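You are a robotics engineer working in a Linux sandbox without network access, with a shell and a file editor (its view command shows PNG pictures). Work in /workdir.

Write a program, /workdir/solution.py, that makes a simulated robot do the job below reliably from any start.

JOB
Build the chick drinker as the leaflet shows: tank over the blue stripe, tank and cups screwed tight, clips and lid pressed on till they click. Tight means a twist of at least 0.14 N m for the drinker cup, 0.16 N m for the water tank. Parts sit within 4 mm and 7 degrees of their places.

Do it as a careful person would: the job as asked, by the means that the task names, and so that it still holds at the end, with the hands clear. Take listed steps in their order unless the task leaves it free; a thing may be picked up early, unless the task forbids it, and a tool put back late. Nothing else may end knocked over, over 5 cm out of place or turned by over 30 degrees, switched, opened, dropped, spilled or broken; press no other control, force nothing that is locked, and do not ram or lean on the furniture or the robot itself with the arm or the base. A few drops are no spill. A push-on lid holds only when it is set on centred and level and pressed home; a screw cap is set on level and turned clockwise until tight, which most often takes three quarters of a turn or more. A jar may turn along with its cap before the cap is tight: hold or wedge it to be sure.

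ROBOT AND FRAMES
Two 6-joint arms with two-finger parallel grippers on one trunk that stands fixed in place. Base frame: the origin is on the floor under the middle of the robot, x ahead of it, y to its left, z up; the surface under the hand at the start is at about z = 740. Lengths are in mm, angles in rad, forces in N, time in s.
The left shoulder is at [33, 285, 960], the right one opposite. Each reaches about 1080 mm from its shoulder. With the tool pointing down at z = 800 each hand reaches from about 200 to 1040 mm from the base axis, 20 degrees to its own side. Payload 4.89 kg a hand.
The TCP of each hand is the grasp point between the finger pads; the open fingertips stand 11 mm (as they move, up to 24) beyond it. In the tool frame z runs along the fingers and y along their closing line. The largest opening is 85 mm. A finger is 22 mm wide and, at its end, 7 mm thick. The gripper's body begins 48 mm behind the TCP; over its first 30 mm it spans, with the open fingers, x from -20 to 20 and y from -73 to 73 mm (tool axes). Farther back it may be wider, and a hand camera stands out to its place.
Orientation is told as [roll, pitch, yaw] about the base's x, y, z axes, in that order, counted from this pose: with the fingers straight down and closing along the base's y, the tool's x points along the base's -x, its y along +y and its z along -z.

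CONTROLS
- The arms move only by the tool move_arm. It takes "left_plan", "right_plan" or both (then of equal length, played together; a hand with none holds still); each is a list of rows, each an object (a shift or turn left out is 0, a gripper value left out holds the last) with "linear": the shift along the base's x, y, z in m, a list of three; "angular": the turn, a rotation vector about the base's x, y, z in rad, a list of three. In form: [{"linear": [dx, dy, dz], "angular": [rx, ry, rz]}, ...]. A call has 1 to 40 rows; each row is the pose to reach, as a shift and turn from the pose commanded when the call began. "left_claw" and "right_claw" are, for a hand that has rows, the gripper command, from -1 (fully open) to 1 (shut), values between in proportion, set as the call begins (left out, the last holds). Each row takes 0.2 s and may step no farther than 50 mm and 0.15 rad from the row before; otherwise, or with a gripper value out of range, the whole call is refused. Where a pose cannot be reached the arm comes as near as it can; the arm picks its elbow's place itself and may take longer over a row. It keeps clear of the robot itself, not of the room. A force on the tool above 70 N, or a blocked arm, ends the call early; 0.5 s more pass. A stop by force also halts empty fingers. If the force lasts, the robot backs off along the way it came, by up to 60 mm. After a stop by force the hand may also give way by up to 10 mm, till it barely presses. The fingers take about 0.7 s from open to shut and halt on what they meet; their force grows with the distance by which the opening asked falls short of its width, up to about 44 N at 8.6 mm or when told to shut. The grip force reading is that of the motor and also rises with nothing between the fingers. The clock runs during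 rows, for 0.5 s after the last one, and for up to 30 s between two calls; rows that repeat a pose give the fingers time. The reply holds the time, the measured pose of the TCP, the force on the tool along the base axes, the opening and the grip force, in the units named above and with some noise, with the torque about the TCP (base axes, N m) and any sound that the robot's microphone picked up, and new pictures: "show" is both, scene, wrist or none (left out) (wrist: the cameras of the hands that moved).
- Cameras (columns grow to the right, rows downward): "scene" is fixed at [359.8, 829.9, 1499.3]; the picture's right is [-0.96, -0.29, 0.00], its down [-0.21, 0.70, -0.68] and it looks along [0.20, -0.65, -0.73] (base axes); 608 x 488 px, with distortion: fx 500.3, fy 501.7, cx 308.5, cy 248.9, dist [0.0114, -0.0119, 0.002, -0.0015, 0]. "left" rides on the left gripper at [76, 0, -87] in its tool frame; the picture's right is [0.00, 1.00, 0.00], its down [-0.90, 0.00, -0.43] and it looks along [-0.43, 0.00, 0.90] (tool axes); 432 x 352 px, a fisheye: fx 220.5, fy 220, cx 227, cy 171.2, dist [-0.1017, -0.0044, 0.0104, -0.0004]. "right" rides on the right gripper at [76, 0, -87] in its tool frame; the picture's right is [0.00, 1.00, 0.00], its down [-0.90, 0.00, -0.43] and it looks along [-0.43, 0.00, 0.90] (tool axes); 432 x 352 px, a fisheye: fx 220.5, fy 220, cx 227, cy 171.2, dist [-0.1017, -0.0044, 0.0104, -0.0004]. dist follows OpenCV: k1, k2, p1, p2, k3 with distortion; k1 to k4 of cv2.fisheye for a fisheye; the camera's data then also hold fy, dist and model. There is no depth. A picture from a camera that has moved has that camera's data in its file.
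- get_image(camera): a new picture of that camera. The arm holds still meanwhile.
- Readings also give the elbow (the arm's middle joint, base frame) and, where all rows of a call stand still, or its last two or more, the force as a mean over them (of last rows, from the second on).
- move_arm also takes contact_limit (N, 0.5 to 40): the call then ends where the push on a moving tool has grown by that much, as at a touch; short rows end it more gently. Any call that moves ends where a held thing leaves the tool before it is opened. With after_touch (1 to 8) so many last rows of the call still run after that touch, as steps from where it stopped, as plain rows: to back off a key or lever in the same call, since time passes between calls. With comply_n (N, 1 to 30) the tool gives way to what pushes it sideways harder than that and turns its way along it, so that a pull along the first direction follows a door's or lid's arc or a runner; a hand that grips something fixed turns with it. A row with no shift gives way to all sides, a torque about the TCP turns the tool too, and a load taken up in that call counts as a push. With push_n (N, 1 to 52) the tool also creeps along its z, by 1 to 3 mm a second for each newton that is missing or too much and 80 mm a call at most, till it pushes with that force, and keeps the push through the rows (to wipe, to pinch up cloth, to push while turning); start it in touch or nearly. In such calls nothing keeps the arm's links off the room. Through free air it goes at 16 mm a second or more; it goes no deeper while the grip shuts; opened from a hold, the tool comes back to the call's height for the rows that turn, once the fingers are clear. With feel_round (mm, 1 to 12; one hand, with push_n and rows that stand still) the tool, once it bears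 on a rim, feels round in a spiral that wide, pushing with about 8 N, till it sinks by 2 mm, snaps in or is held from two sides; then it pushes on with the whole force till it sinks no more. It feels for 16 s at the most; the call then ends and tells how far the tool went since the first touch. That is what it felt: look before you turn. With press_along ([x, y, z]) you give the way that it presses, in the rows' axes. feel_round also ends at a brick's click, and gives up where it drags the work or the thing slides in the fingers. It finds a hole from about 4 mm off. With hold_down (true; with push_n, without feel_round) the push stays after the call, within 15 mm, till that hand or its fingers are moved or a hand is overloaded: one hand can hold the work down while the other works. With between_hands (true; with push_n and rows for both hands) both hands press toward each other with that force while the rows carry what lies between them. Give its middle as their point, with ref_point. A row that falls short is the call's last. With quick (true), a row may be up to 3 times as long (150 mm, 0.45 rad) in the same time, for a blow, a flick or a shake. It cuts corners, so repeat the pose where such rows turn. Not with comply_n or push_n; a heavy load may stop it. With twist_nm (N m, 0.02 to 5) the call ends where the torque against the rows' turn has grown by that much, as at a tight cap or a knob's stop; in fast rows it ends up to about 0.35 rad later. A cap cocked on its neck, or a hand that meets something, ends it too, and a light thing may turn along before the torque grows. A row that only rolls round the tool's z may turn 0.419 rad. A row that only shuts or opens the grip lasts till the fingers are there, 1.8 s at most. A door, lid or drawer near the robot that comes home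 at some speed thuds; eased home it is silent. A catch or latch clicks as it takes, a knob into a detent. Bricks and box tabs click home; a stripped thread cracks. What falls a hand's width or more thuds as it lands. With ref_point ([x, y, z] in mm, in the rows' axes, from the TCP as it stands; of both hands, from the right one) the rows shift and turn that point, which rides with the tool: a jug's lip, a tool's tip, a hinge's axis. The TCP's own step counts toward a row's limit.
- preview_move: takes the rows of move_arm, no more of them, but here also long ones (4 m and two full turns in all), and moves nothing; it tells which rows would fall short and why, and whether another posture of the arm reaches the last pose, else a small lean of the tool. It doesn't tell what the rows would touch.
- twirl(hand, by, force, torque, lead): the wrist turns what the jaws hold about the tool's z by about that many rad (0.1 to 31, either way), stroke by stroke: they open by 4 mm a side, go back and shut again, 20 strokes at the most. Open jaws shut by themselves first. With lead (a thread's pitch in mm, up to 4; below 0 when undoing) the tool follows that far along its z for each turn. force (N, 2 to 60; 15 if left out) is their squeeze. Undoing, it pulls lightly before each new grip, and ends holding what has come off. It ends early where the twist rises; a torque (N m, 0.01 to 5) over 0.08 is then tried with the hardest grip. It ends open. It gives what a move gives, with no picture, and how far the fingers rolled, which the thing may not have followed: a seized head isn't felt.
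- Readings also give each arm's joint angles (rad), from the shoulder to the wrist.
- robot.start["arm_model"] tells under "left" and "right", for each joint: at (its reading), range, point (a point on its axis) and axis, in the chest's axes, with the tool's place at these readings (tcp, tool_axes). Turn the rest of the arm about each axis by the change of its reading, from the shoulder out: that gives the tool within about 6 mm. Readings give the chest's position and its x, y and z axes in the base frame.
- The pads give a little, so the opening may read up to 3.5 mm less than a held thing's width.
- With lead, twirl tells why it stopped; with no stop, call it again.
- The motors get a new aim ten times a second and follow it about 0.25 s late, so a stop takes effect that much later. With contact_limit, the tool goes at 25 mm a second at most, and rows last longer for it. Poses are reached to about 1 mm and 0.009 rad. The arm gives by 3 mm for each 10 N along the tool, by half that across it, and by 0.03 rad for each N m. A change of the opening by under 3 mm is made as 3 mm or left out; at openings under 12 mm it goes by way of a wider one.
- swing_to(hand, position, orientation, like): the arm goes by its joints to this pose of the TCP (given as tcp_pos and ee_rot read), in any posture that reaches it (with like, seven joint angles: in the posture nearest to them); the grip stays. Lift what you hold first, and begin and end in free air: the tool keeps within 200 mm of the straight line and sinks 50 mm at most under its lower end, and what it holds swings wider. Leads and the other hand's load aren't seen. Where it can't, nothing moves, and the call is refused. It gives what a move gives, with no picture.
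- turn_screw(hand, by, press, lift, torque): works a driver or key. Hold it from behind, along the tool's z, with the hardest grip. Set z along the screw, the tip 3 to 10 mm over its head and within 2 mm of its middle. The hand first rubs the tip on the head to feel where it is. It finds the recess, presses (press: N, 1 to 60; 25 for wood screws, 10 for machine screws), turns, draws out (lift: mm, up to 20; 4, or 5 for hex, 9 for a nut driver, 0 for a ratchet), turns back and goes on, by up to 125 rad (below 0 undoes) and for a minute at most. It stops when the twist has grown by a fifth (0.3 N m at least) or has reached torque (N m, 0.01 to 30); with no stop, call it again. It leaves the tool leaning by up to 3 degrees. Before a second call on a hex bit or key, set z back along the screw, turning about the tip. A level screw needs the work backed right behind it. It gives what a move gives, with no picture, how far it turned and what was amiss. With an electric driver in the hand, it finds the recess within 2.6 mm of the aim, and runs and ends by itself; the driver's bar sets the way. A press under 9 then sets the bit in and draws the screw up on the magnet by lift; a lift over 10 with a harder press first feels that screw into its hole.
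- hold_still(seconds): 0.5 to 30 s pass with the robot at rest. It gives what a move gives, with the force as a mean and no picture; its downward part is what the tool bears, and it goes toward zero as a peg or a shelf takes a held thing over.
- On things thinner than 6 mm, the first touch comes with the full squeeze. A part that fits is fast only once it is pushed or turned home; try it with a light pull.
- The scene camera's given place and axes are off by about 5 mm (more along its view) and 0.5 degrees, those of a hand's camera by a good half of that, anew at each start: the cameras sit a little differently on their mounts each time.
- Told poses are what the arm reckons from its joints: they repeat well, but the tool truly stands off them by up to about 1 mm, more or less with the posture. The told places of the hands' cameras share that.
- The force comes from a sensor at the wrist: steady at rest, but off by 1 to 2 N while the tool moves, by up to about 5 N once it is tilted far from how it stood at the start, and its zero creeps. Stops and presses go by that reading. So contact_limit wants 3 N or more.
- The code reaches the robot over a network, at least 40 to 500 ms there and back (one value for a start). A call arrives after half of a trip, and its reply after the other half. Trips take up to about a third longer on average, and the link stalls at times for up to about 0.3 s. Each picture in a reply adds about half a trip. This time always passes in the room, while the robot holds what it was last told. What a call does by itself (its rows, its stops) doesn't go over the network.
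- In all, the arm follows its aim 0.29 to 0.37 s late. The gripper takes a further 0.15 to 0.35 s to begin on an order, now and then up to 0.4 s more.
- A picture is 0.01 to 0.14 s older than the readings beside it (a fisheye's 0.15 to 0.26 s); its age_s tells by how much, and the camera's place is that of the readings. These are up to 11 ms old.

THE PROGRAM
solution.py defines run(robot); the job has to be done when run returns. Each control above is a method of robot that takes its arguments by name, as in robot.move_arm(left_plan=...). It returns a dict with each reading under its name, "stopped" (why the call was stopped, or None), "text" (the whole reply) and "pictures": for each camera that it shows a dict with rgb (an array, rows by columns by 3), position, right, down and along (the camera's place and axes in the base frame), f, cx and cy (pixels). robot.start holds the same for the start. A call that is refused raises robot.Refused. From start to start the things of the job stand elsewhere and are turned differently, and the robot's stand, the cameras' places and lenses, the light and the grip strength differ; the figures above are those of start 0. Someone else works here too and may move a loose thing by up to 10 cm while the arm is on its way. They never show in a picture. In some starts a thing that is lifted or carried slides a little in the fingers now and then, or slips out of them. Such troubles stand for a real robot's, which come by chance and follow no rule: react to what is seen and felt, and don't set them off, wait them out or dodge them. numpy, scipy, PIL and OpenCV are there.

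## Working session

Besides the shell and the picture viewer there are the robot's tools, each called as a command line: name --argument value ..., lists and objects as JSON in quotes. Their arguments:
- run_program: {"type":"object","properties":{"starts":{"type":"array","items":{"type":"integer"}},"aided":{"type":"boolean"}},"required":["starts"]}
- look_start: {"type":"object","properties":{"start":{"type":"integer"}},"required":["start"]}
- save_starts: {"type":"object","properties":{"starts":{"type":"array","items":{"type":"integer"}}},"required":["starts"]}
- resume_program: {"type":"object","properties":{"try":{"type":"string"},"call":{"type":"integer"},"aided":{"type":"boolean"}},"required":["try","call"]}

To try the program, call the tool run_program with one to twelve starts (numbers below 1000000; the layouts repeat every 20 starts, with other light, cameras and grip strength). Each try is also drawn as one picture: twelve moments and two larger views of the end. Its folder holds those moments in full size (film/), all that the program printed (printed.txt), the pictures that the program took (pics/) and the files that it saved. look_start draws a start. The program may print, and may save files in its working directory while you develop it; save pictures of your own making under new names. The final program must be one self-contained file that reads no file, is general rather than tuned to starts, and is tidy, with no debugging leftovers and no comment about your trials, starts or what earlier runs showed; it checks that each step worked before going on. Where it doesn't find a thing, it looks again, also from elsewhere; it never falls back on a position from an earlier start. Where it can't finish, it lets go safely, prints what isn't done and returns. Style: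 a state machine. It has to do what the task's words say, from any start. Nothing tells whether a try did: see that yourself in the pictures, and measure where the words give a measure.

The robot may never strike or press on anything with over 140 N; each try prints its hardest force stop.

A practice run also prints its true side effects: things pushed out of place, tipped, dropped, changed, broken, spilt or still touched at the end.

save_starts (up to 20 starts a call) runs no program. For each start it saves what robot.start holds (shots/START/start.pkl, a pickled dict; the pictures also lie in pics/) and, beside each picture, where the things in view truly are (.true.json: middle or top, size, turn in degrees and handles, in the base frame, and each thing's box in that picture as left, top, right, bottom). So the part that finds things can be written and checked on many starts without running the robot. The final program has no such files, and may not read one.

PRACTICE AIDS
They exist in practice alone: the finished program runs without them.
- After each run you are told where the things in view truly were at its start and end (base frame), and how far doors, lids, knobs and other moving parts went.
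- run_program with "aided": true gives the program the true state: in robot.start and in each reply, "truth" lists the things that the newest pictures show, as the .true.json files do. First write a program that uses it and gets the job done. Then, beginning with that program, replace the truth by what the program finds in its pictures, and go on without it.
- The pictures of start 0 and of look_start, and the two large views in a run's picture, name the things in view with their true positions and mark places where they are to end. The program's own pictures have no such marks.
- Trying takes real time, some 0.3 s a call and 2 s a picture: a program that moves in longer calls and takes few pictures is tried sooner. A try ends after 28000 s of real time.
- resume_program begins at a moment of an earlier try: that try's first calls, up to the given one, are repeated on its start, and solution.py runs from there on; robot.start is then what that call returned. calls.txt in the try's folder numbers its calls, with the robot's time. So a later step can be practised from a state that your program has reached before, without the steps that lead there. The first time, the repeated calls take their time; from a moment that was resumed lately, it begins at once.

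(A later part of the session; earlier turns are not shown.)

```bash
cd /workdir; cat src/c_arm.py
```

```text
# ------------------------------------------------------------------------------------ the arms

class Arm:
    """One arm with its gripper and camera. Every move is reckoned from the measured pose."""
    OPEN = 85.3
    REACH = 811  # from the shoulder to the first wrist joint, a little short of stretched out
    CAMERA = np.array([76.35, 0, -86.7])  # its place in the tool frame

    def __init__(self, robot, side, sounds):
        self.robot, self.side, self.sounds = robot, side, sounds
        self.sign = 1 if side == 'left' else -1
        self.shoulder = np.add(robot.start['chest position'], (60, 420 * self.sign, 0))
        self.camera = Camera()
        self.load, self.load_width = None, 0.0
        self.last_held = None  # the last place where the load was surely held
        self.bias = np.zeros(3)  # how the camera's told place differs from the tool's, hereabouts
        self.read(robot.start)

    def read(self, reply):
        axes = Rotation.from_euler('xyz', reply[f'{self.side}_ee_rot']).as_matrix() @ TOOL_DOWN
        self.pose = Frame(reply[f'{self.side}_tcp_pos'] + self.bias, axes)
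        self.width = reply[f'{self.side}_gripper_width']
        self.force = np.array(reply[f'{self.side}_wrist_force'])

    def call(self, control, **arguments):
        try:
            reply = getattr(self.robot, control)(**arguments)
        except self.robot.Refused as refusal:
            raise Trouble(f'{control} was refused: {refusal}') from refusal
        self.read(reply)
        for heard in re.findall(r'^heard: (.*)$', reply['text'], re.MULTILINE):
            self.sounds.update(re.findall(r'\w+', heard))
        extra = [l[:160] for l in reply['text'].split('\n') if not l.startswith(('left_', 'right_', 'chest', 'clock', 'left joints', 'right joints', 'stopped in row', 'stops so far', 'truth'))]  #DBG
        Arm.calls = getattr(Arm, 'calls', 0) + 1  #DBG
        log('    #%d %.0fs %s' % (Arm.calls, reply['clock'], self.side[0]), self.pose, 'w%.1f' % self.width, 'F', self.force, 'T', np.array(reply[self.side + '_wrist_torque']), {k: v for k, v in arguments.items() if 'plan' not in k and 'claw' not in k and k != 'hand'} or '', (reply["stopped"] or "")[:130], *extra)  #DBG
        return reply

    def heading(self, tool):
        """The direction in which the arm points when the tool has this pose."""
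        x, y, _ = tool.outer(-242.2 * UP) - self.shoulder
        return np.arctan2(y, x) + self.sign * np.arcsin(min(1.0, 134 / np.hypot(x, y)))

    def roll(self, tool):
        """The last joint's angle, near enough."""
        aside = Frame.upright(0, 0, 0, self.heading(tool)).axes[:, 1] @ tool.axes
        return np.arctan2(-aside[0], aside[1])

    def limb(self, tool):
        """How much reach is to spare at this pose, and balls that cover wrist and forearm."""
        ahead, aside, _ = Frame.upright(0, 0, 0, self.heading(tool)).axes.T
        axis = np.cross(tool.axes[:, 2], aside)
        wrist = tool.outer(-242.2 * UP) - 100 * axis / norm(axis)
        end = wrist + 127 * self.sign * aside
        out, up = (end - self.shoulder) @ ahead, (end - self.shoulder) @ UP
        length = np.hypot(out, up)
        cosine = (length ** 2 + 425 ** 2 - 392 ** 2) / (2 * 425 * length)
        rise = np.arctan2(up, out) + np.arccos(np.clip(cosine, -1, 1))
        elbow = self.shoulder + 425 * (np.cos(rise) * ahead + np.sin(rise) * UP)
        middles = [wrist, (wrist + end) / 2, *np.linspace(end, elbow, 7)]
        balls = np.c_[middles, [62, 48, 62] + [52] * 6]
        angles = 2.95 - abs(self.roll(tool)), norm(axis) - 0.55
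        return min(self.REACH - length, out - 150, 200 * min(angles)), balls

    def sweep(self, start, goal, step):
        """Poses from start to goal, that keep the last joint within its range."""
        ends = []
        for tool in (start, goal):
            yaw = self.heading(tool) + self.roll(tool)
            lean = turn_of(tool_pose(0, 0, 0, yaw).axes.T @ tool.axes)
            ends.append(np.array([*tool.origin, yaw, *lean]))
        change = ends[1] - ends[0]
        count = int(max(norm(change[:3]) / step, norm(change[3:]) / 0.135)) + 1
        return [tool_pose(*state[:4]) * Frame(axes=turned(state[4:]))
                for state in np.linspace(*ends, count + 1)[1:]]

    def play(self, start, poses, width=None, **options):
        rows = [{'linear': list((pose.origin - start.origin) / 1000),
                 'angular': list(turn_of(pose.axes @ start.axes.T))} for pose in poses]
        if width is not None:
            options[f'{self.side}_claw'] = float(np.clip(1 - 2 * width / self.OPEN, -1, 1))
        return self.call('move_arm', **{f'{self.side}_plan': rows}, **options)

    def move(self, goal, step=45, rest=0, width=None):
        """Goes to the goal through free air, by steps of this length; gently with a load."""
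        start = self.pose
        poses = self.sweep(start, goal, min(step, 24) if self.load else step)
        parts = -(-len(poses) // 21)
        for part in np.array_split(np.array(poses), parts):
            resting = [goal] * rest * (part[-1] is poses[-1])
            reply = self.play(start, [*part, *resting], width)
            start = part[-1]
            self.check_load()
            if reply['stopped']:
                raise Trouble(f'the {self.side} arm was stopped: {reply["stopped"]}')
        if norm(self.pose.origin - goal.origin) > 20:
            raise Trouble(f'the {self.side} arm fell short')

    def settle(self, goal, width=None):
        """Goes to the goal and takes out what error is left."""
        self.move(goal, 25, 1, width)
        if norm(self.pose.origin - goal.origin) > 0.3:
            self.move(goal, 25, 1)

    def feel(self, shift, limit, step=2.5):
        """Shifts the tool slowly till it meets this force; tells whether it did."""
        count = min(38, int(norm(shift) / step) + 1)
        poses = [self.pose.shifted(shift * share) for share in np.linspace(0, 1, count + 1)[1:]]
        touched = self.play(self.pose, poses, contact_limit=limit)['stopped']
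        self.check_load()
        return bool(touched)

    def feel_round(self, way):
        """Pushes the load along the way and rubs it round; tells whether it found a hold."""
        reply = self.play(self.pose, [self.pose] * 2, push_n=8, feel_round=3,
                          press_along=way.tolist())
        self.check_load()
        return bool(re.search('sank|snapped|two sides', reply['stopped'] or ''))

    def nudge(self, shift):
        """Shifts the tool's aim a little, whatever it presses on."""
        self.play(self.pose, [self.pose.shifted(shift)] * 2)

    def twirl(self, angle, torque, pitch):
        """Screws the load on or off; gives the angle rolled and whether it ended tight."""
        reply = self.call('twirl', hand=self.side, by=angle, force=20, torque=torque,
                          lead=np.copysign(pitch, angle))
        rolled = re.search(r'fingers rolled: (-?[\d.]+)', reply['text'])
        return abs(float(rolled[1])) if rolled else 0.0, 'torque' in (reply['stopped'] or '')

    def set_jaws(self, width):
        self.play(self.pose, [self.pose], width)

    @property
    def dropped(self):
        return bool(self.load) and self.width < self.load_width - 6

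    @property
    def grip_depth(self):
        """How far the load reaches up between the fingers."""
        top = self.load.pose.outer(self.load.kind.hull)[:, 2].max()
        return top - finger_floor(self.pose, self.width)

    def check_load(self):
        if self.dropped:
            raise Trouble(f'the {self.load.kind.name} has left the fingers')
        self.last_held = self.pose.origin

    def look(self):
        """Takes a picture, and brings the tool's pose into agreement with the camera's."""
        reply = self.robot.get_image(camera=self.side)
        picture = reply['pictures'][self.side]
        change = picture['position'] - self.pose.outer(self.CAMERA)
        self.bias, self.pose = self.bias + change, self.pose.shifted(change)
        view = View(self.camera, picture, self.pose, self.width)
        Arm.calls = getattr(Arm, 'calls', 0) + 1; Arm.truth = reply.get('truth') or []  #DBG
        log('    #%d picture' % Arm.calls, self.bias)  #DBG
        return view


# ------------------------------------------------------------------------------------ planning

@dataclass(eq=False)
class Seat:
    """Where a part belongs on its host, and how it is brought home.

    It slides home over the last depth mm, and first comes to rest proud mm short of its place.
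    """
    part: str
    host: object  # the stand, or the seat of the part that bears this one
    offset: Frame
    depth: float
    proud: float = 0.0
    snap: float = 0.0  # the greatest force with which it may be pressed till it clicks
    pitch: float = 0.0  # that of its thread
    way: tuple = (0, 0, -1)
    pokes: tuple = ()  # the grips by which shut fingers can push it home again
    thing: Thing = None
    loose: bool = False  # whether the part may have worked loose, or was not felt to be home
    tries: int = 0
    tendings: int = 0  # those in a row that did not help

    @property
    def bearer(self):
        return self.host.thing if isinstance(self.host, Seat) else self.host

    @property
    def pose(self):
        return (self.bearer or self.host).pose * self.offset

    def takes(self, part):
        """Whether the seat is free and a part that was found astray lies in it after all."""
        if self.thing or not self.bearer or part.kind.name != self.part:
            return False
        places = [self.pose * Frame.upright(0, 0, self.proud, turn) for turn in part.kind.turns]
        return any(part.pose.near(place, 4, 0.2) for place in places)


def leaflet_steps(stand):
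    """The seats in the order of the leaflet."""
    at = Frame.upright
    pipe = Seat('pipe', stand, at(0, 0, 56), 22)
    pokes = Grip(0, 19), Grip(0, 19, along=7, turn=HALF / 2)
    clips = [Seat('clip', stand, at(x, 0, 64), 15, 1.1, snap=38, pokes=pokes) for x in SADDLES]
    plugs = [Seat('plug', pipe, at(x, 0, -1, yaw), 16, way=(-1, 0, 0), pokes=(Grip(0, 5, 29.5),))
             for x, yaw in ((162, 0), (-162, HALF))]
    cups = [Seat('cup', pipe, at(x, 0, 22), 7, 4.4, pitch=1.5) for x in BRASS_STUDS[::-1]]
    floats = [Seat('float', cup, at(0, 0, 16), 22) for cup in cups]
    tank = Seat('tank', pipe, at(BLUE_STUD, 0, 22), 9, 5, pitch=1.5)
    strainer = Seat('strainer', tank, at(0, 0, 116), 24)
    lid = Seat('lid', strainer, at(0, 0, 33), 8, 1, snap=26, pokes=(Grip(0, 28),))
    return [pipe, *clips, *plugs, *cups, *floats, tank, strainer, lid]


@dataclass
class Pick:
    """A way to take a thing: by which arm and grip, at which pose of the tool."""
    score: float
    arm: Arm
    thing: Thing
    grip: Grip
    tool: Frame
    lookout: Frame
    spot: Frame = None  # where to set it down, if it cannot go straight to its seat

    @property
    def hold(self):
        """The thing's pose in the tool frame."""
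        return self.tool.inverse() * self.thing.pose


@dataclass
class Landing:
    """A way to put a held thing down: its turn at the place, and where to look from before."""
    score: float
    turn: Frame
    lookout: Frame


def best_of(options):
    return max(options, key=lambda option: option.score, default=None)


class Planner:
    """Chooses grasps, places and routes that are within reach and clear of the things."""
    SPREAD = 14  # how much wider than a part the jaws stand when they take or leave it
    RISE = 68  # how far over a part the hand looks at it
    LEANS = (0.0, 0.12, 0.25, 0.38, 0.5, 0.62, 0.74)

    def __init__(self, world, arms):
        self.world, self.arms = world, arms
        self.blocked = []  # spots on which a part could not be set down
        self.failed = []  # poses of the tool that were tried on a part to no avail

    def gaps(self, arm, tools, width, skip=(), load=None, extra=()):
        """The gap between arm and things at each of these poses; -inf if one is impossible."""
        limbs = [arm.limb(tool) for tool in tools]
        if min(spare for spare, _ in limbs) < 0:
            return np.full(len(tools), -np.inf)
        hand = np.vstack([finger_balls(round(width)), BODY_BALLS])
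        if load:
            kind, hold = load
            hand = np.vstack([hand, np.c_[hold.outer(kind.hull), np.zeros(len(kind.hull))]])
        balls = np.array([np.vstack([np.c_[tool.outer(hand[:, :3]), hand[:, 3]], limb])
                          for tool, (_, limb) in zip(tools, limbs)])
        middles, radii = balls[..., :3], balls[..., 3]
        if (middles[..., 2] - 1.13 * radii)[radii > 0].min() < TABLE + 1:
            return np.full(len(tools), -np.inf)
        gaps = [(thing.distance(middles) - radii).min(1) for thing in (*self.world.things, *extra)
                if thing not in skip and not thing.held]
        return np.min([np.full(len(tools), 1000), *gaps], 0)

    def clearance(self, *arguments, **options):
        """The least of the gaps."""
        return self.gaps(*arguments, **options).min()

    @staticmethod
    def effort(arm, tool):
        """What counts against a pose: a long turn to it, and an arm or wrist near its limit."""
        return (3 * abs(arm.roll(tool) - arm.roll(arm.pose)) + 8 * max(0, abs(arm.roll(tool)) - 2)
                + 0.15 * max(0, 40 - arm.limb(tool)[0]))

    @staticmethod
    def gripping(grip, turn, pitch, rise):
        """The tool's pose on a part, the middle of the pads this far over the grip's tips."""
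        pads = Frame((grip.along, 0, grip.tips + rise), turned(UP * turn) @ turned([0, pitch, 0]))
        tool = tool_pose(0, 0, fingertip(grip.width) - 7, 0)
        return Frame.upright(0, 0, 0, grip.turn) * pads * tool

    def holds(self, kind, grip, lean):
        """The poses that a standing part can have in the tool frame, by this grip and lean."""
        for turn, pitch in itertools.product((0, HALF) if kind.period else (0,), {lean, -lean}):
            yield self.gripping(grip, turn, pitch, 7 * np.cos(lean) + 11 * np.sin(lean)).inverse()

    def pick(self, arm, thing, grip, tool, least):
        """The pick with the tool at this pose; None unless it leaves more than the least gap."""
        path = [tool * Frame(-UP * back) for back in (0, 20, 45, self.RISE)]
        gap = self.clearance(arm, path, grip.width + self.SPREAD, [thing])
        failures = sum(tool.near(other, 8, 0.4) for other in self.failed)
        if gap <= least or failures >= 2:
            return None
        score = min(gap, 22) - self.effort(arm, tool) - 30 * tool.lean - 15 * failures
        return Pick(score, arm, thing, grip, tool, path[-1])

    def picks(self, arm, thing, grip, hold, least):
        """The ways to take a standing thing with this hold."""
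        tools = [thing.pose * Frame.upright(0, 0, 0, turn) * hold.inverse()
                 for turn in ((0,) if thing.kind.period else thing.kind.turns)]
        return [pick for tool in tools if (pick := self.pick(arm, thing, grip, tool, least))]
< truncated lines 311-374 >
...nt and the shift of each straight push that should free a wedged part."""
        world, points = self.world, thing.pose.outer(thing.kind.hull)
        loose, lengths = world.loose(), np.arange(50, 240, 10)
        fixed = [other for other in world.things if other not in loose]

        def gaps(others, places):
            return np.min([other.distance(places) for other in others if other is not thing], 0)

        for way in circle(16) @ world.stand.pose.axes.T:
            aside = np.cross(UP, way)
            half = abs((points - thing.middle) @ aside).max()
            for offset in (0, *both(half - 8), *both(half + 2)):
                swing = abs(offset) / half  # pushed at one end, its middle goes half as far
                middles = thing.middle + np.outer(lengths / (1 + swing), way)
                roomy = lengths[gaps(fixed, middles) > thing.kind.bounds.high[1] + 36]
                if roomy.size:
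                    swept = points + np.linspace(0, roomy[0] * way, 10)[:, None]
                    least = gaps(fixed, swept).min(1)
                    if least.min() > min(least[0], 0) - 1:
                        crowding = max(0, 10 - gaps(world.things, swept[-5:]).min())
                        cost = roomy[0] + 40 * swing + 30 * (swing > 1) + 5 * crowding
                        yield cost, thing.middle + offset * aside, roomy[0] * way

    def push_starts(self, thing, point, way):
        """The poses in which shut fingers stand just behind a part, on a line through the point."""
        balls, backs = finger_balls(0), np.arange(0, 200, 2)
        heights = max(thing.lowest, TABLE) + 6, TABLE + 46  # at its foot, or over the stand's base
        for lean, height, quarter in itertools.product((0, 0.35, 0.7), heights, range(4)):
            upright = tool_pose(0, 0, 0, np.arctan2(way[1], way[0]) + quarter * HALF / 2)
            tip = Frame((*point[:2], height), turned([0, -lean, 0])) * upright
            tool = tip * Frame(-UP * fingertip(0))
            places = tool.outer(balls[:, :3]) - np.outer(backs, way)[:, None]
            touching = thing.distance(places) < balls[:, 3]
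            if touching[:, balls[:, 2] > 0].any():
                yield tool.shifted(-way * (backs[touching.any(1)].max() + 6))

    def shove(self, thing):
        """An arm, its starting pose and its shift, to push a part that no grasp fits."""
        for least, line in itertools.product((4, 1), sorted(self.push_lines(thing), key=first)):
            _, point, shift = line
            starts = self.push_starts(thing, point, shift / norm(shift))
            for start, arm in itertools.product(starts, self.arms):
                down = [start.shifted(UP * rise) for rise in (0, 20, 45, self.RISE)]
                across = [start.shifted(shift * share) for share in np.linspace(0, 1, 12)]
                if (not any(start.near(other, 4, 0.4) for other in self.failed)
                        and self.clearance(arm, down, 0) > 1
                        and self.clearance(arm, down + across, 0, [thing]) > least):
                    return arm, start, shift
        return None

    def posture(self, thing, hold, width):
        """How a part so held is put on a table at the origin.

        It stands, or falls upright, if the hand can lean far enough; else it is laid on its side.
        Held between its top and foot, it is put down as it lies.
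        """
        kind, tool = thing.kind, hold.inverse()
        axis, leans, steady = tool.axes[:, 1], (-0.7, 1.15), min(0.5, 13 / kind.bounds.high[2])
        if kind.name == 'pipe' and abs(tool.axes[2, 0]) < 0.01:
            axis, leans, steady = tool.axes[:, 0], both(0.95), 0.7
        lean = np.arctan2(np.cross(axis, tool.axes[:, 2])[2], -tool.axes[2, 2])
        tilt = lean - np.clip(lean, *leans)
        if abs(tilt) > steady:
            tilt = np.copysign(max(abs(tilt), HALF / 2), tilt)
        pose = Frame(axes=turned(-tilt * axis) if abs(axis[2]) < 0.3 else thing.pose.axes)
        fingers = min(finger_floor(pose * tool, width + more) for more in (0, self.SPREAD))
        return pose.shifted(-UP * min(pose.outer(kind.hull)[:, 2].min(), fingers - 2.4))

    def landing(self, arm, thing, hold, width, seat):
        """The best way to bring a part, so held, to its seat, or to poke it with shut jaws."""
        kind, options = thing.kind, []
        spread, load, least = (self.SPREAD, (kind, hold), 8) if width else (0, None, 1.5)
        for angle in kind.turns:
            turn = Frame.upright(0, 0, 0, angle)
            place = seat.pose * turn
            tool = place * hold.inverse()
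            entry = tool.shifted(-place.axes @ seat.way * (seat.depth + 5))
            gap = self.clearance(arm, [tool, entry], width + spread, [thing, seat.bearer])
            if gap <= min(2, least):
                continue
            for rise, ahead in itertools.product((62, 42), (40, 20, 0)):
                above = entry.shifted(UP * (tool.origin[2] + rise - entry.origin[2]))
                lookout = above.shifted(-ahead * tool.axes[:, 0] * (1, 1, 0))
                if self.clearance(arm, [above, lookout], width, [thing], load) > least:
                    across = abs(tool.axes[:, 1] @ seat.pose.axes[:, 0]) * (not kind.period)
                    score = min(gap, 22) - self.effort(arm, tool) + (rise + ahead) / 5 + 6 * across
                    options.append(Landing(score, turn, lookout))
                    break
        return best_of(options)

    def deliveries(self, thing, seat, pokes=()):
        """Triples of arm, hold and landing by which the part can be brought to its seat, or poked.

        A threaded part must be held upright; others lean far only where nothing else reaches.
        """
        found = []
        for lean in (*self.LEANS, 1.0, 1.2) if pokes else self.LEANS[:1 if seat.pitch else 5]:
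            for grip in pokes or thing.kind.grips[:1] if not found or lean < 0.2 else ():
                found += [(arm, hold, landing)
                          for arm in self.arms for hold in self.holds(thing.kind, grip, lean)
                          if (landing := self.landing(arm, thing, hold, grip.width, seat))]
        return found

    def direct(self, thing, deliveries, least=4):
        """The best pick from which the same arm can bring the thing to its seat."""
        if not thing.stands:
            return None
        options = []
        for arm, hold, landing in sorted(deliveries, key=lambda way: way[1].lean):
            if options and hold.lean > options[0].tool.lean + 0.01:
                break
            for pick in self.picks(arm, thing, thing.kind.grips[0], hold, least):
                pick.score += landing.score / 2
                options.append(pick)
        return best_of(options)

    def any_picks(self, thing):
        """The ways to take a thing by any grip, leaning no more than it needs."""
        if not thing.stands:
            return [pick for grip in thing.kind.grips for pick in self.righting_picks(thing, grip)]
        options = []
        for lean in self.LEANS:
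            for arm, grip in itertools.product(self.arms, thing.kind.grips):
                for hold in self.holds(thing.kind, grip, lean):
                    options += self.picks(arm, thing, grip, hold, 1)
            if options and best_of(options).score > 10 - 30 * lean:
                break
        return options

    def relay(self, thing, deliveries, pinching=False):
        """The best pick of any sort, with a spot from which the thing can go on to its seat."""
        picks = self.pinches if pinching else self.any_picks
        options = sorted(picks(thing) if deliveries else [], key=lambda pick: -pick.score)
        for rank, pick in enumerate(options):
            if sum(better.arm is pick.arm for better in options[:rank]) < 2:
                pick.spot = self.spot(pick.arm, thing, pick.hold, pick.grip.width, deliveries)
                if pick.spot:
                    return pick
        return None

    def free_places(self, thing, arms):
        """Bare places on the table for the thing; near, roomy ones in easy reach first."""
        kind, others = thing.kind, [other for other in self.world.things if other is not thing]
        places = np.array([(x, y, TABLE) for x in range(380, 900, 30)
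                           for y in range(-360, 620, 30)])
        gaps = [other.distance(places + 10 * UP) for other in others]
        gaps += [norm(places - spot.origin, axis=1) for spot in self.blocked]
        room = np.min(gaps, 0) - 40 - min(kind.radius, 30) - 0.45 * kind.bounds.high[2]
        places, room = places[room > 0], room[room > 0]
        reach = [np.min([norm((places - arm.shoulder)[:, :2], axis=1) for arm in choice], 0)
                 for choice in arms]
        cost = (norm(places - thing.pose.origin, axis=1) - 3 * np.minimum(room, 70)
                + 4 * np.maximum(np.max(reach, 0) - 780, 0))
        return (place for place in places[np.argsort(cost)[:150]]
                if self.world.is_bare(place, kind.radius + 30))

    def spot(self, arm, thing, hold, width, deliveries):
        """A pose on the table for the held thing, from which it can go on to its seat.

        A part that is to lie on its side is easiest to right if its top points at the robot.
        """
        kind, posture = thing.kind, self.posture(thing, hold, width)
        deliveries = [way for way in deliveries if way[1].lean < 0.01] or deliveries

        def cost(pose):
            lying = pose * posture
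            return self.effort(arm, lying * hold.inverse()) + 25 * lying.axes[0, 2]

        for place in self.free_places(thing, [[arm], [way[0] for way in deliveries] or [arm]]):
            poses = [Frame.upright(*place, yaw) for yaw in np.arange(0, FULL, FULL / 12)]
            for pose in sorted(poses, key=cost):
                tool = pose * posture * hold.inverse()
                path = [tool.shifted(way * rise) for way in (UP, -tool.axes[:, 2])
                        for rise in (0, 30, self.RISE)]
                if self.clearance(arm, path, width + self.SPREAD, [thing], (kind, hold)) > 20:
                    with thing.imagined(pose):
                        if not deliveries or self.direct(thing, deliveries, 15):
                            return pose * posture
                    if not kind.period:
                        break
        return None

    def vantages(self, arm, place, rise, count=3):
        """Poses, at least rise over a place, from which the camera sees it from several sides."""
        heading, options = arm.heading(tool_pose(*place, 0)), []
        samples = place + 15 * circle(6)
        for roll in np.linspace(-2.6, 2.6, 11):
            tool = tool_pose(*place, heading + roll) * Frame((55, 0, 0))
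            poses = (self.raised(arm, tool, place[2] + rise + more) for more in range(0, 240, 40))
            for pose in poses:
                if self.clearance(arm, [pose], Arm.OPEN) > 30:
                    eye = pose.outer(Arm.CAMERA)
                    depths = [thing.depth(eye, samples) for thing in self.world.things]
                    merit = np.mean(np.min(depths, 0) > 0.93) - norm(eye - place) / 400
                    options.append((merit, (eye - place) / norm(eye - place), pose))
                    break

        def worth(choice):
            spread = min(norm(one[1] - other[1]) for one in choice for other in choice
                         if one is not other)
            return sum(map(first, choice)) + 2 * spread

        choice = max(itertools.combinations(options, count), key=worth, default=options)
        poses = [pose for _, _, pose in choice]
        return poses if arm.roll(arm.pose) < 0 else poses[::-1]

    def escape(self, arm):
        """The sideways shift after which the load can rise without catching on an overhang."""
        def merit(shift):
            path = [arm.pose.shifted(shift) * Frame(-UP * back) for back in range(4, self.RISE, 8)]
            gap = self.clearance(arm, path, arm.width, load=(arm.load.kind, arm.load.offset))
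            return min(gap, 8) - norm(shift) / 10

        return max([np.zeros(3), *circle(8) * 12, *circle(8) * 24], key=merit)

    def route(self, arm, goal, width):
        """Poses by which the arm gets to the goal: up, across and down, as low as is clear.

        It may come close to things only near its ends. If need be it crosses nearer to the robot.
        """
        ends, load = (arm.pose, goal), arm.load and (arm.load.kind, arm.load.offset)
        end_gaps = [self.clearance(arm, [tool], width, load=load) for tool in ends]
        near = [(tool.origin, gap - 3) for tool, gap in zip(ends, end_gaps) if np.isfinite(gap)]
        least = min([0] + [gap - 3 for _, gap in near])
        # The tank is the one loose thing that is tall enough to be moved into the way.
        leeway = Kind('leeway', 0, ROUND, (Drum(115, (0, 130)),), ())
        tanks = [Thing(leeway, tank.pose) for tank in self.world.loose('tank')]

        def wanted(tool):
            return min([30] + [gap + norm(tool.origin - place) / 8 for place, gap in near])

        def room(start, end, extra=()):
            """The least share that is left of the wanted gap."""
            tools = arm.sweep(start, end, 30)
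            gaps = self.gaps(arm, tools, width, load=load, extra=extra)
            return min((gap - least) / (wanted(tool) - least) for gap, tool in zip(gaps, tools))

        most, best, lowest = 0.25, None, max(end.origin[2] for end in ends)
        for inward, height in itertools.product((0, 50, 130, 230), np.arange(lowest, 1260, 30)):
            corners = [self.raised(arm, tool, height, inward) for tool in ends]
            share = min(room(ends[0], corners[0]), room(corners[1], ends[1]))
            if share > most and (share := min(share, room(*corners, tanks))) > most:
                most, best = share, corners
                if share >= 1:
                    break
        log('  route %.2f' % most, inward, best) if inward else 0  #DBG
        if not best:
            raise Trouble(f'the {arm.side} arm has no clear way')
        detour = [corner for corner, end in zip(best, ends) if norm(corner.origin - end.origin) > 3]
        return [*detour, goal]

    @staticmethod
    def raised(arm, tool, height, inward=0):
        """The tool at this height, drawn in as far as its reach needs; upright if drawn in more."""
        tool = tool.shifted(UP * (height - tool.origin[2]))
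        way = (arm.shoulder - tool.origin) * (1, 1, 0)
        if inward:
            roll = np.clip(arm.roll(tool), *both(2.8 - inward / 200))
            tool = tool_pose(*tool.origin, arm.heading(tool_pose(*tool.origin, 0)) + roll)
        for _ in range(int(max(norm(way) - 480, 0) / 8)):
            if arm.limb(tool)[0] > inward + 1:
                break
            tool = tool.shifted(8 * way / norm(way))
        return tool
```

```bash
cd /workdir; sed -n 308,378p src/c_arm.py
```

```text
        tools = [thing.pose * Frame.upright(0, 0, 0, turn) * hold.inverse()
                 for turn in ((0,) if thing.kind.period else thing.kind.turns)]
        return [pick for tool in tools if (pick := self.pick(arm, thing, grip, tool, least))]

    def straddles(self, tool, width, thing):
        """Whether the open fingers get round the thing without touching it."""
        balls = np.vstack([finger_balls(round(width + more)) + (0, 0, -rise, 0)
                           for more, rise in ((6, 0), (self.SPREAD, 12), (self.SPREAD, 24))])
        return (thing.distance(tool.outer(balls[:, :3])) > balls[:, 3]).all()

    def righting_picks(self, thing, grip):
        """The ways to take a toppled thing, the better the more upright they can put it down."""
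        turns = (0, HALF) if thing.kind.period else thing.kind.turns
        floor = max(thing.lowest, TABLE)
        if thing.kind.name == 'pipe':
            tools = [roll * self.gripping(grip, turn, 0, 13.5)
                     for roll in quarter_rolls(UP * grip.width / 2) for turn in turns]
        else:
            tools = [self.gripping(grip, turn, pitch, 7)
                     for pitch in np.linspace(-HALF, HALF, 48, endpoint=False) for turn in turns]
        for tool in (thing.pose * tool for tool in tools):
            if tool.lean > 1.15 or abs(tool.axes[2, 1]) > 0.4:
                continue
            back = max(0, floor + 3 - finger_floor(tool, grip.width)) / np.cos(tool.lean)
            tool = tool * Frame(-UP * back)
            if back > 10 or not self.straddles(tool, grip.width, thing):
                continue
            for pick in filter(None, (self.pick(arm, thing, grip, tool, 1) for arm in self.arms)):
                posture = self.posture(thing, pick.hold, grip.width)
                leans = np.array([tool.lean, (posture * pick.hold.inverse()).lean])
                futile = posture.tilt > max(thing.pose.tilt - 0.3, 0.75)
                pick.score += (30 * tool.lean - 10 * leans @ leans - 25 * posture.tilt - 30 * futile
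                               - back / 2 - 30 * abs(tool.axes[2, 1]))
                yield pick

    def pinch(self, thing, pads):
        """The picks with the middle of the pads about here, if the part will not squirt out."""
        steps = (-10, -4, 4, 10), np.arange(4, -27, -6), np.arange(-42, 43)
        x, z, y = np.meshgrid(*steps, indexing='ij')
        inside = thing.distance(pads.outer(np.stack([x, y, z], -1))) < 0
        low, high = y.min(-1, where=inside, initial=99), y.max(-1, where=inside, initial=-99)
        width, chord = high.max() - low.min() + 1, (high - low)[1:3, 1:].max()
        if chord < max(10, (high - low).max() - 2) or width > Arm.OPEN - self.SPREAD:
            return
        tool = pads * Frame((0, (high.max() + low.min()) / 2, 7 - fingertip(width)))
        grip = Grip(width, give=width - 12)
        for arm in self.arms if self.straddles(tool, width, thing) else ():
            if (pick := self.pick(arm, thing, grip, tool, 1)):
                if self.clearance(arm, [tool], chord, [thing]) > 0:
                    pick.score -= (width - chord + norm(pads.origin - thing.middle)) / 2
                    yield pick

    def pinches(self, thing):
        """The ways to nip a part that lies in a tight place, by whatever sides can be reached."""
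        points, options = thing.pose.outer(thing.kind.hull), []
        for lean in (0, 0.35, -0.35, 0.7, -0.7):
            lowest, top = max(thing.lowest, TABLE) + 10 + 8 * abs(lean), points[:, 2].max()
            heights = {max(lowest, z) for z in (top - 14, top - 28, min(top - 28, thing.middle[2]))}
            for yaw, height in itertools.product(np.arange(0, FULL, FULL / 24), heights):
                upright = tool_pose(*thing.middle[:2], height, yaw)
                reach = min(abs(upright.inner(points)[:, 0]).max(), 60)
                for shift in np.linspace(-0.8, 0.8, 7) * reach:
                    options += self.pinch(thing, upright.nudged([shift, 0, 0, 0, lean, 0]))
        return options

    def push_lines(self, thing):
        """The cost, a point and the shift of each straight push that should free a wedged part."""
        world, points = self.world, thing.pose.outer(thing.kind.hull)
        loose, lengths = world.loose(), np.arange(50, 240, 10)
        fixed = [other for other in world.things if other not in loose]
```

```bash
cd /workdir; sed -n 1,300p src/d_job.py
```

```text
# --------------------------------------------------------------------------- the state machine

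class State(enum.Enum):
    SURVEY = enum.auto()  # look over the table and find the things
    CALIBRATE = enum.auto()  # learn how the hand cameras sit
    PLAN = enum.auto()  # choose the next seat, part, arm and grasp
    SEARCH = enum.auto()  # look again, from elsewhere, for what is missing
    INSPECT = enum.auto()  # see how a part lies that was dropped or has gone astray
    SHOVE = enum.auto()  # push a part out of a place too tight for the fingers
    APPROACH = enum.auto()  # measure the part from close by
    GRASP = enum.auto()
    SET_DOWN = enum.auto()  # put the part on the table, to be taken anew
    ALIGN = enum.auto()  # carry the part over its seat and measure both
    INSERT = enum.auto()
    PRESS = enum.auto()  # till it clicks
    SCREW = enum.auto()  # till it is tight
    RELEASE = enum.auto()  # let go, and see that the part sits in its place
    TEND = enum.auto()  # bring a part home again that may have worked loose
    RECOVER = enum.auto()  # get clear after a trouble
    FINISH = enum.auto()  # draw the hands back and report
    DONE = enum.auto()


class Job:
    """The state machine: each state is the method of its name, which returns the next state."""
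    TIGHT = 0.28  # N m
    MOST_TRIES = 10  # for one seat
    MOST_TENDINGS = 3  # of one seat in a row
    MOST_SEARCHES = 4  # in a row
    MOST_TROUBLES = 25

    def __init__(self, robot):
        self.sounds = set()
        self.arms = [Arm(robot, side, self.sounds) for side in ('right', 'left')]
        self.cameras = [arm.camera for arm in self.arms]
        self.world = World()
        self.planner = Planner(self.world, self.arms)
        self.seats = []
        self.seat = self.pick = self.landing = None
        self.views = []
        self.suspects = []  # kinds of missing parts, and places to inspect for them
        self.measured = None  # the part that was measured from where the arm now stands
        self.searches = self.troubles = self.approaches = self.insertions = 0
        self.stood = True  # whether the part in hand stood upright when it was taken
        self.calibrated = False
        self.lead = None  # the place near which missing things are sought first

    def run(self):
        state = State.SURVEY
        while state is not State.DONE:
            try:
                log(state.name, self.seat and self.seat.part)  #DBG
                state = getattr(self, state.name.lower())()
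            except Trouble as trouble:
                log('TROUBLE', trouble)  #DBG
                print(f'{state.name.lower()}: {trouble}')
                self.troubles += 1
                if state in (State.APPROACH, State.GRASP) and not self.arm.load:
                    self.planner.failed.append(self.pick.tool)
                if self.troubles >= self.MOST_TROUBLES:
                    state = State.FINISH
                elif self.arm.dropped and state in (State.INSERT, State.PRESS, State.SCREW):
                    state, self.seat.loose = State.RELEASE, True
                else:
                    state = State.RECOVER

    # Moves that several states share.

    @staticmethod
    def parking(arm):
        """Where an arm waits, out of the other one's way."""
        return tool_pose(440, 580 * arm.sign, TABLE + 320, 0)

    def resting(self, arm):
        """Where an arm ends: the left one parked, the right one facing the work from afar."""
        if arm.side == 'left' or not self.seats:
            return self.parking(arm)
        x, y, _ = self.world.stand.pose.origin
        facing = tool_pose(x - 110, y - 30, TABLE, 0) * Frame(axes=turned([0, -0.45, 0]))
        return self.planner.raised(arm, facing, TABLE + 350)

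    def travel(self, arm, goal, width=None):
        """Takes an arm to the goal by a clear route, after parking the other one."""
        for other in self.arms:
            if other is not arm and norm(other.pose.origin - self.parking(other).origin) > 30:
                self.follow_route(other, self.parking(other))
        self.arm = arm
        self.follow_route(arm, goal, width)

    def follow_route(self, arm, goal, width=None):
        self.measured = None
        for pose in self.planner.route(arm, goal, max(arm.width, width or 0)):
            arm.move(pose, rest=2 * (pose is goal), width=width)

    def look_from(self, arm, goal, width=None):
        self.travel(arm, goal, width)
        return arm.look()

    def look_round(self, place, rise):
        """Views of a place from several sides, taken at least rise over it."""
        for arm in sorted(self.arms, key=lambda arm: norm(arm.shoulder - place)):
            if len(poses := self.planner.vantages(arm, place, rise)) > 1:
                return [self.look_from(arm, pose, Arm.OPEN) for pose in poses]
        return []

    def let_go(self, arm, host):
        """Leaves the load on the host (None: the table) and draws the hand up off it."""
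        thing, arm.load = arm.load, None
        thing.attach(host)
        if arm.width < arm.load_width + Planner.SPREAD:
            arm.set_jaws(arm.load_width + Planner.SPREAD)
        goals = [arm.pose * Frame(-UP * rise) for rise in (Planner.RISE, 55, 42)]
        arm.move(max(goals, key=lambda goal: min(arm.limb(goal)[0], 0)), 25, 2)

    def heard(self, *sounds):
        """Whether one of these sounds came since it was last asked for."""
        came = self.sounds.intersection(sounds)
        self.sounds -= came
        return bool(came)

    def doubt(self, *parts):
        """Marks the built-in parts of these kinds as ones that may have worked loose."""
        for seat in self.seats:
            seat.loose |= bool(seat.thing) and seat.part in parts

    def measure_load(self, view):
        """Follows a held part that has slid down in the fingers; tells whether it has."""
        return self.world.follow_slide(view, self.arm.load, self.arm.grip_depth)

    def measure_seat(self, view, seat):
        """Measures the stand and the seat's bearer; tells whether the seat is where it was."""
        world, before = self.world, seat.pose.origin
        stand = world.stand
        share = measure([view], stand, world.things, SLIDING * (1, 1, 1, 1, 1, 0.2))
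        log('  stand %.2f' % share, stand.pose, seat.pose.origin - before)  #DBG
        if share < 0.45:
            snapshot(self, view, 'lost', stand)  #DBG
            high = self.planner.raised(self.arm, self.arm.pose, self.arm.pose.origin[2] + 110)
            if not world.locate([view, self.look_from(self.arm, high)], stand):
                raise Trouble('the stand is not where it was')
            return False
        if seat.bearer is not stand:
            adjust([view], [seat.bearer], world.things, SEATED * 0.3, reaches=(1.5, 1.5))
        snapshot(self, view, 'seat', stand)  #DBG
        return norm(seat.pose.origin - before) < 15

    def aim(self, hold):
        """The tool's pose with the part home and at the entry before, and the way between them."""
        place = self.seat.pose * self.landing.turn
        home, way = place * hold.inverse(), place.axes @ self.seat.way
        return home, home.shifted(-way * (self.seat.depth + 5)), way

    def line_up(self, entry):
        """Brings the tool over the entry and down to it; tells whether the way was free."""
        arm = self.arm
        arm.settle(entry.shifted(UP * (arm.pose.origin[2] - entry.origin[2])))
        free = not arm.feel(entry.origin - arm.pose.origin, 5)
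        if free:
            arm.settle(entry)
        return free

    def back_out(self, entry):
        """Goes back by way of the entry, up to the height from which the seat was measured."""
        arm = self.arm
        for height in (max(entry.origin[2], arm.pose.origin[2]), self.landing.lookout.origin[2]):
            arm.move(entry.shifted(UP * (height - entry.origin[2])), 10)

    def snap_in(self):
        """Presses ever harder, up to the seat's limit, and eases off; tells if it clicked."""
        arm = self.arm
        aim = arm.pose.origin[2]
        for _ in range(20):
            if (clicked := self.heard('snap', 'click')) or arm.force[2] > self.seat.snap:
                break
            arm.nudge(-UP * 1.5)
            aim -= 1.5
        arm.nudge(UP * max(0, arm.pose.origin[2] - aim - 1))
        return clicked or self.heard('snap', 'click')

    def check_seat(self, seat):
        """Looks if the seat's part is in its place, also from elsewhere; if not, it is lost."""
        world, part = self.world, seat.thing
        view = self.arm.look()
        snapshot(self, view, 'done', part)  #DBG
        if not world.confirm(view, part):
            if not any(world.confirm(view, part) for view in self.look_round(part.middle, 90)):
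                print(f'the {seat.part} is not in its place')
                world.forget(part)
                seat.thing, seat.loose = None, False

    def overview(self, variant):
        """Views of the whole table; each variant takes them from somewhat different poses."""
        views = []
        shift, turn = 45 * np.sin(2.4 * variant), 0.6 * np.sin(1.7 * variant)
        for arm in self.arms:
            for x, y, yaw, lean in ((520, 420, 0, 0), (730, 400, 0, 0.3), (760, 330, 1.9, 0),
                                    (730, 100, -0.3, 0.3), (520, 70, 0, 0)):
                pose = tool_pose(x - abs(shift), 70 + arm.sign * (y + shift), TABLE + 325,
                                 arm.sign * yaw + turn) * Frame(axes=turned([0, -lean, 0]))
                pose = self.planner.raised(arm, pose, TABLE + 325)
                views.append(self.look_from(arm, pose, Arm.OPEN))
        return views

    # The states.

    def survey(self):
        for arm in self.arms:
            arm.move(self.planner.raised(arm, arm.pose, TABLE + 325))
        self.views = self.overview(self.troubles)
        self.world.find_table(self.views)
        self.lead = (self.world.table.low + self.world.table.high) / 2
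        top = TopView(self.views, self.world.window)
        landmarks = [Thing(KINDS[name], pose) for name in ('cup', 'float', 'strainer', 'lid')
                     for pose in itertools.islice(top.find(KINDS[name]), KINDS[name].count)]
        adjust(self.views, landmarks, landmarks, SLIDING, self.cameras, (6, 4, 3, 2))
        self.world.discover(self.views)
        log('  found', self.world.things, 'missing', [k.name for k in self.world.missing()])  #DBG
        return State.PLAN

    def calibrate(self):
        """Looks at one part from three sides with each hand, and fits the cameras to all views."""
        world, close = self.world, []
        parts = [thing for name in ('stand', 'cup', 'float', 'lid') for thing in world.all(name)]
        for arm in self.arms[::-1]:
            ahead_of_arm = 600, 200 * arm.sign, TABLE
            for part in sorted(parts, key=lambda part: norm(part.middle - ahead_of_arm)):
                x, y, _ = part.middle
                heading = arm.heading(tool_pose(x, y, TABLE, 0))
                poses = [tool_pose(x, y, TABLE + part.kind.bounds.high[2] + 65, heading + roll)
                         * Frame((-ahead, 0, 0)) for roll, ahead in ((2.1, 0), (0, 20), (-2.1, 0))]
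                if self.planner.clearance(arm, poses, Arm.OPEN) > 25:
                    close += [self.look_from(arm, pose, Arm.OPEN) for pose in poses]
                    break
        for view in close:
            world.review(view)
        parts = [thing for thing in world.things if thing.kind.name != 'leaflet']
        adjust(self.views + close, parts, world.things, SLIDING, self.cameras, (4, 3, 2, 1.5, 1.5))
        log('  cameras', [(a.camera.error.origin, 100 * turn_of(a.camera.error.axes)) for a in self.arms])  #DBG
        pickle.dump([(v.camera is self.arms[0].camera, v.lens, v.tool.origin, v.tool.axes, v.width) for v in self.views + close], open('views.pkl', 'wb'))  #DBG
        self.calibrated, self.views, self.searches = True, [], 0
        return State.PLAN

    def plan(self):
        world = self.world
        if not world.table:
            return State.SURVEY
        missing = [kind.name for kind in world.missing()]
        if not missing or world.leads:
            self.searches = 0
        if missing and self.searches < self.MOST_SEARCHES:
            return State.SEARCH
        if 'stand' in missing:
            return State.FINISH
        if not self.calibrated:
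            return State.CALIBRATE
        self.seats = self.seats or leaflet_steps(world.stand)
        if self.heard('pop'):
            self.doubt('clip', 'plug', 'lid')
        loose = [seat for seat in self.seats if seat.loose and seat.tendings < self.MOST_TENDINGS]
        self.seat = next(iter(loose + [seat for seat in self.seats if not seat.thing]), None)
        if loose:
            return State.TEND
        if not self.seat or self.seat.tries >= self.MOST_TRIES:
            return State.FINISH
        self.pick = self.early_fetch() or self.choose_pick(self.seat) or self.clear_way()
        if not self.pick:
            return State.SHOVE
        pick = self.pick
        log('  pick', pick.arm.side, pick.thing, pick.grip, pick.tool, 'score %.1f' % pick.score, 'spot', pick.spot)  #DBG
        there = self.arm is pick.arm and self.arm.pose.near(pick.lookout, 12, 0.3)
        return State.GRASP if there and self.measured is pick.thing else State.APPROACH

    def choose_pick(self, seat):
        """A pick for this seat: straight there if possible, else by way of the table."""
        planner, parts = self.planner, self.world.loose(seat.part)
        if self.measured in parts and self.approaches > 1:
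            parts = [self.measured]
        place = seat.pose.origin
        parts.sort(key=lambda part: (part is not self.measured, norm(part.middle - place)))
        deliveries = planner.deliveries(parts[0], seat) if parts else []
        ways = planner.direct, planner.relay, functools.partial(planner.relay, pinching=True)
        return next(filter(None, (way(part, deliveries) for way in ways for part in parts)), None)

    def relay_later_part(self, part):
        seat = next(seat for seat in self.seats if not seat.thing and seat.part == part.kind.name)
        return self.planner.relay(part, self.planner.deliveries(part, seat))

    def clear_way(self):
        """A pick that takes away a later part which bars the present step."""
        world, wanted, barring = self.world, self.world.loose(self.seat.part), []
        places = np.array([self.seat.pose.origin, *(part.middle for part in wanted)])
        gaps = {part: part.distance(places).min() for part in world.loose() if part not in wanted}
        freed = None
        for part in sorted(gaps, key=gaps.get):
            if gaps[part] < 170 and not freed:
                world.things.remove(part)
                barring.insert(0, part)
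```

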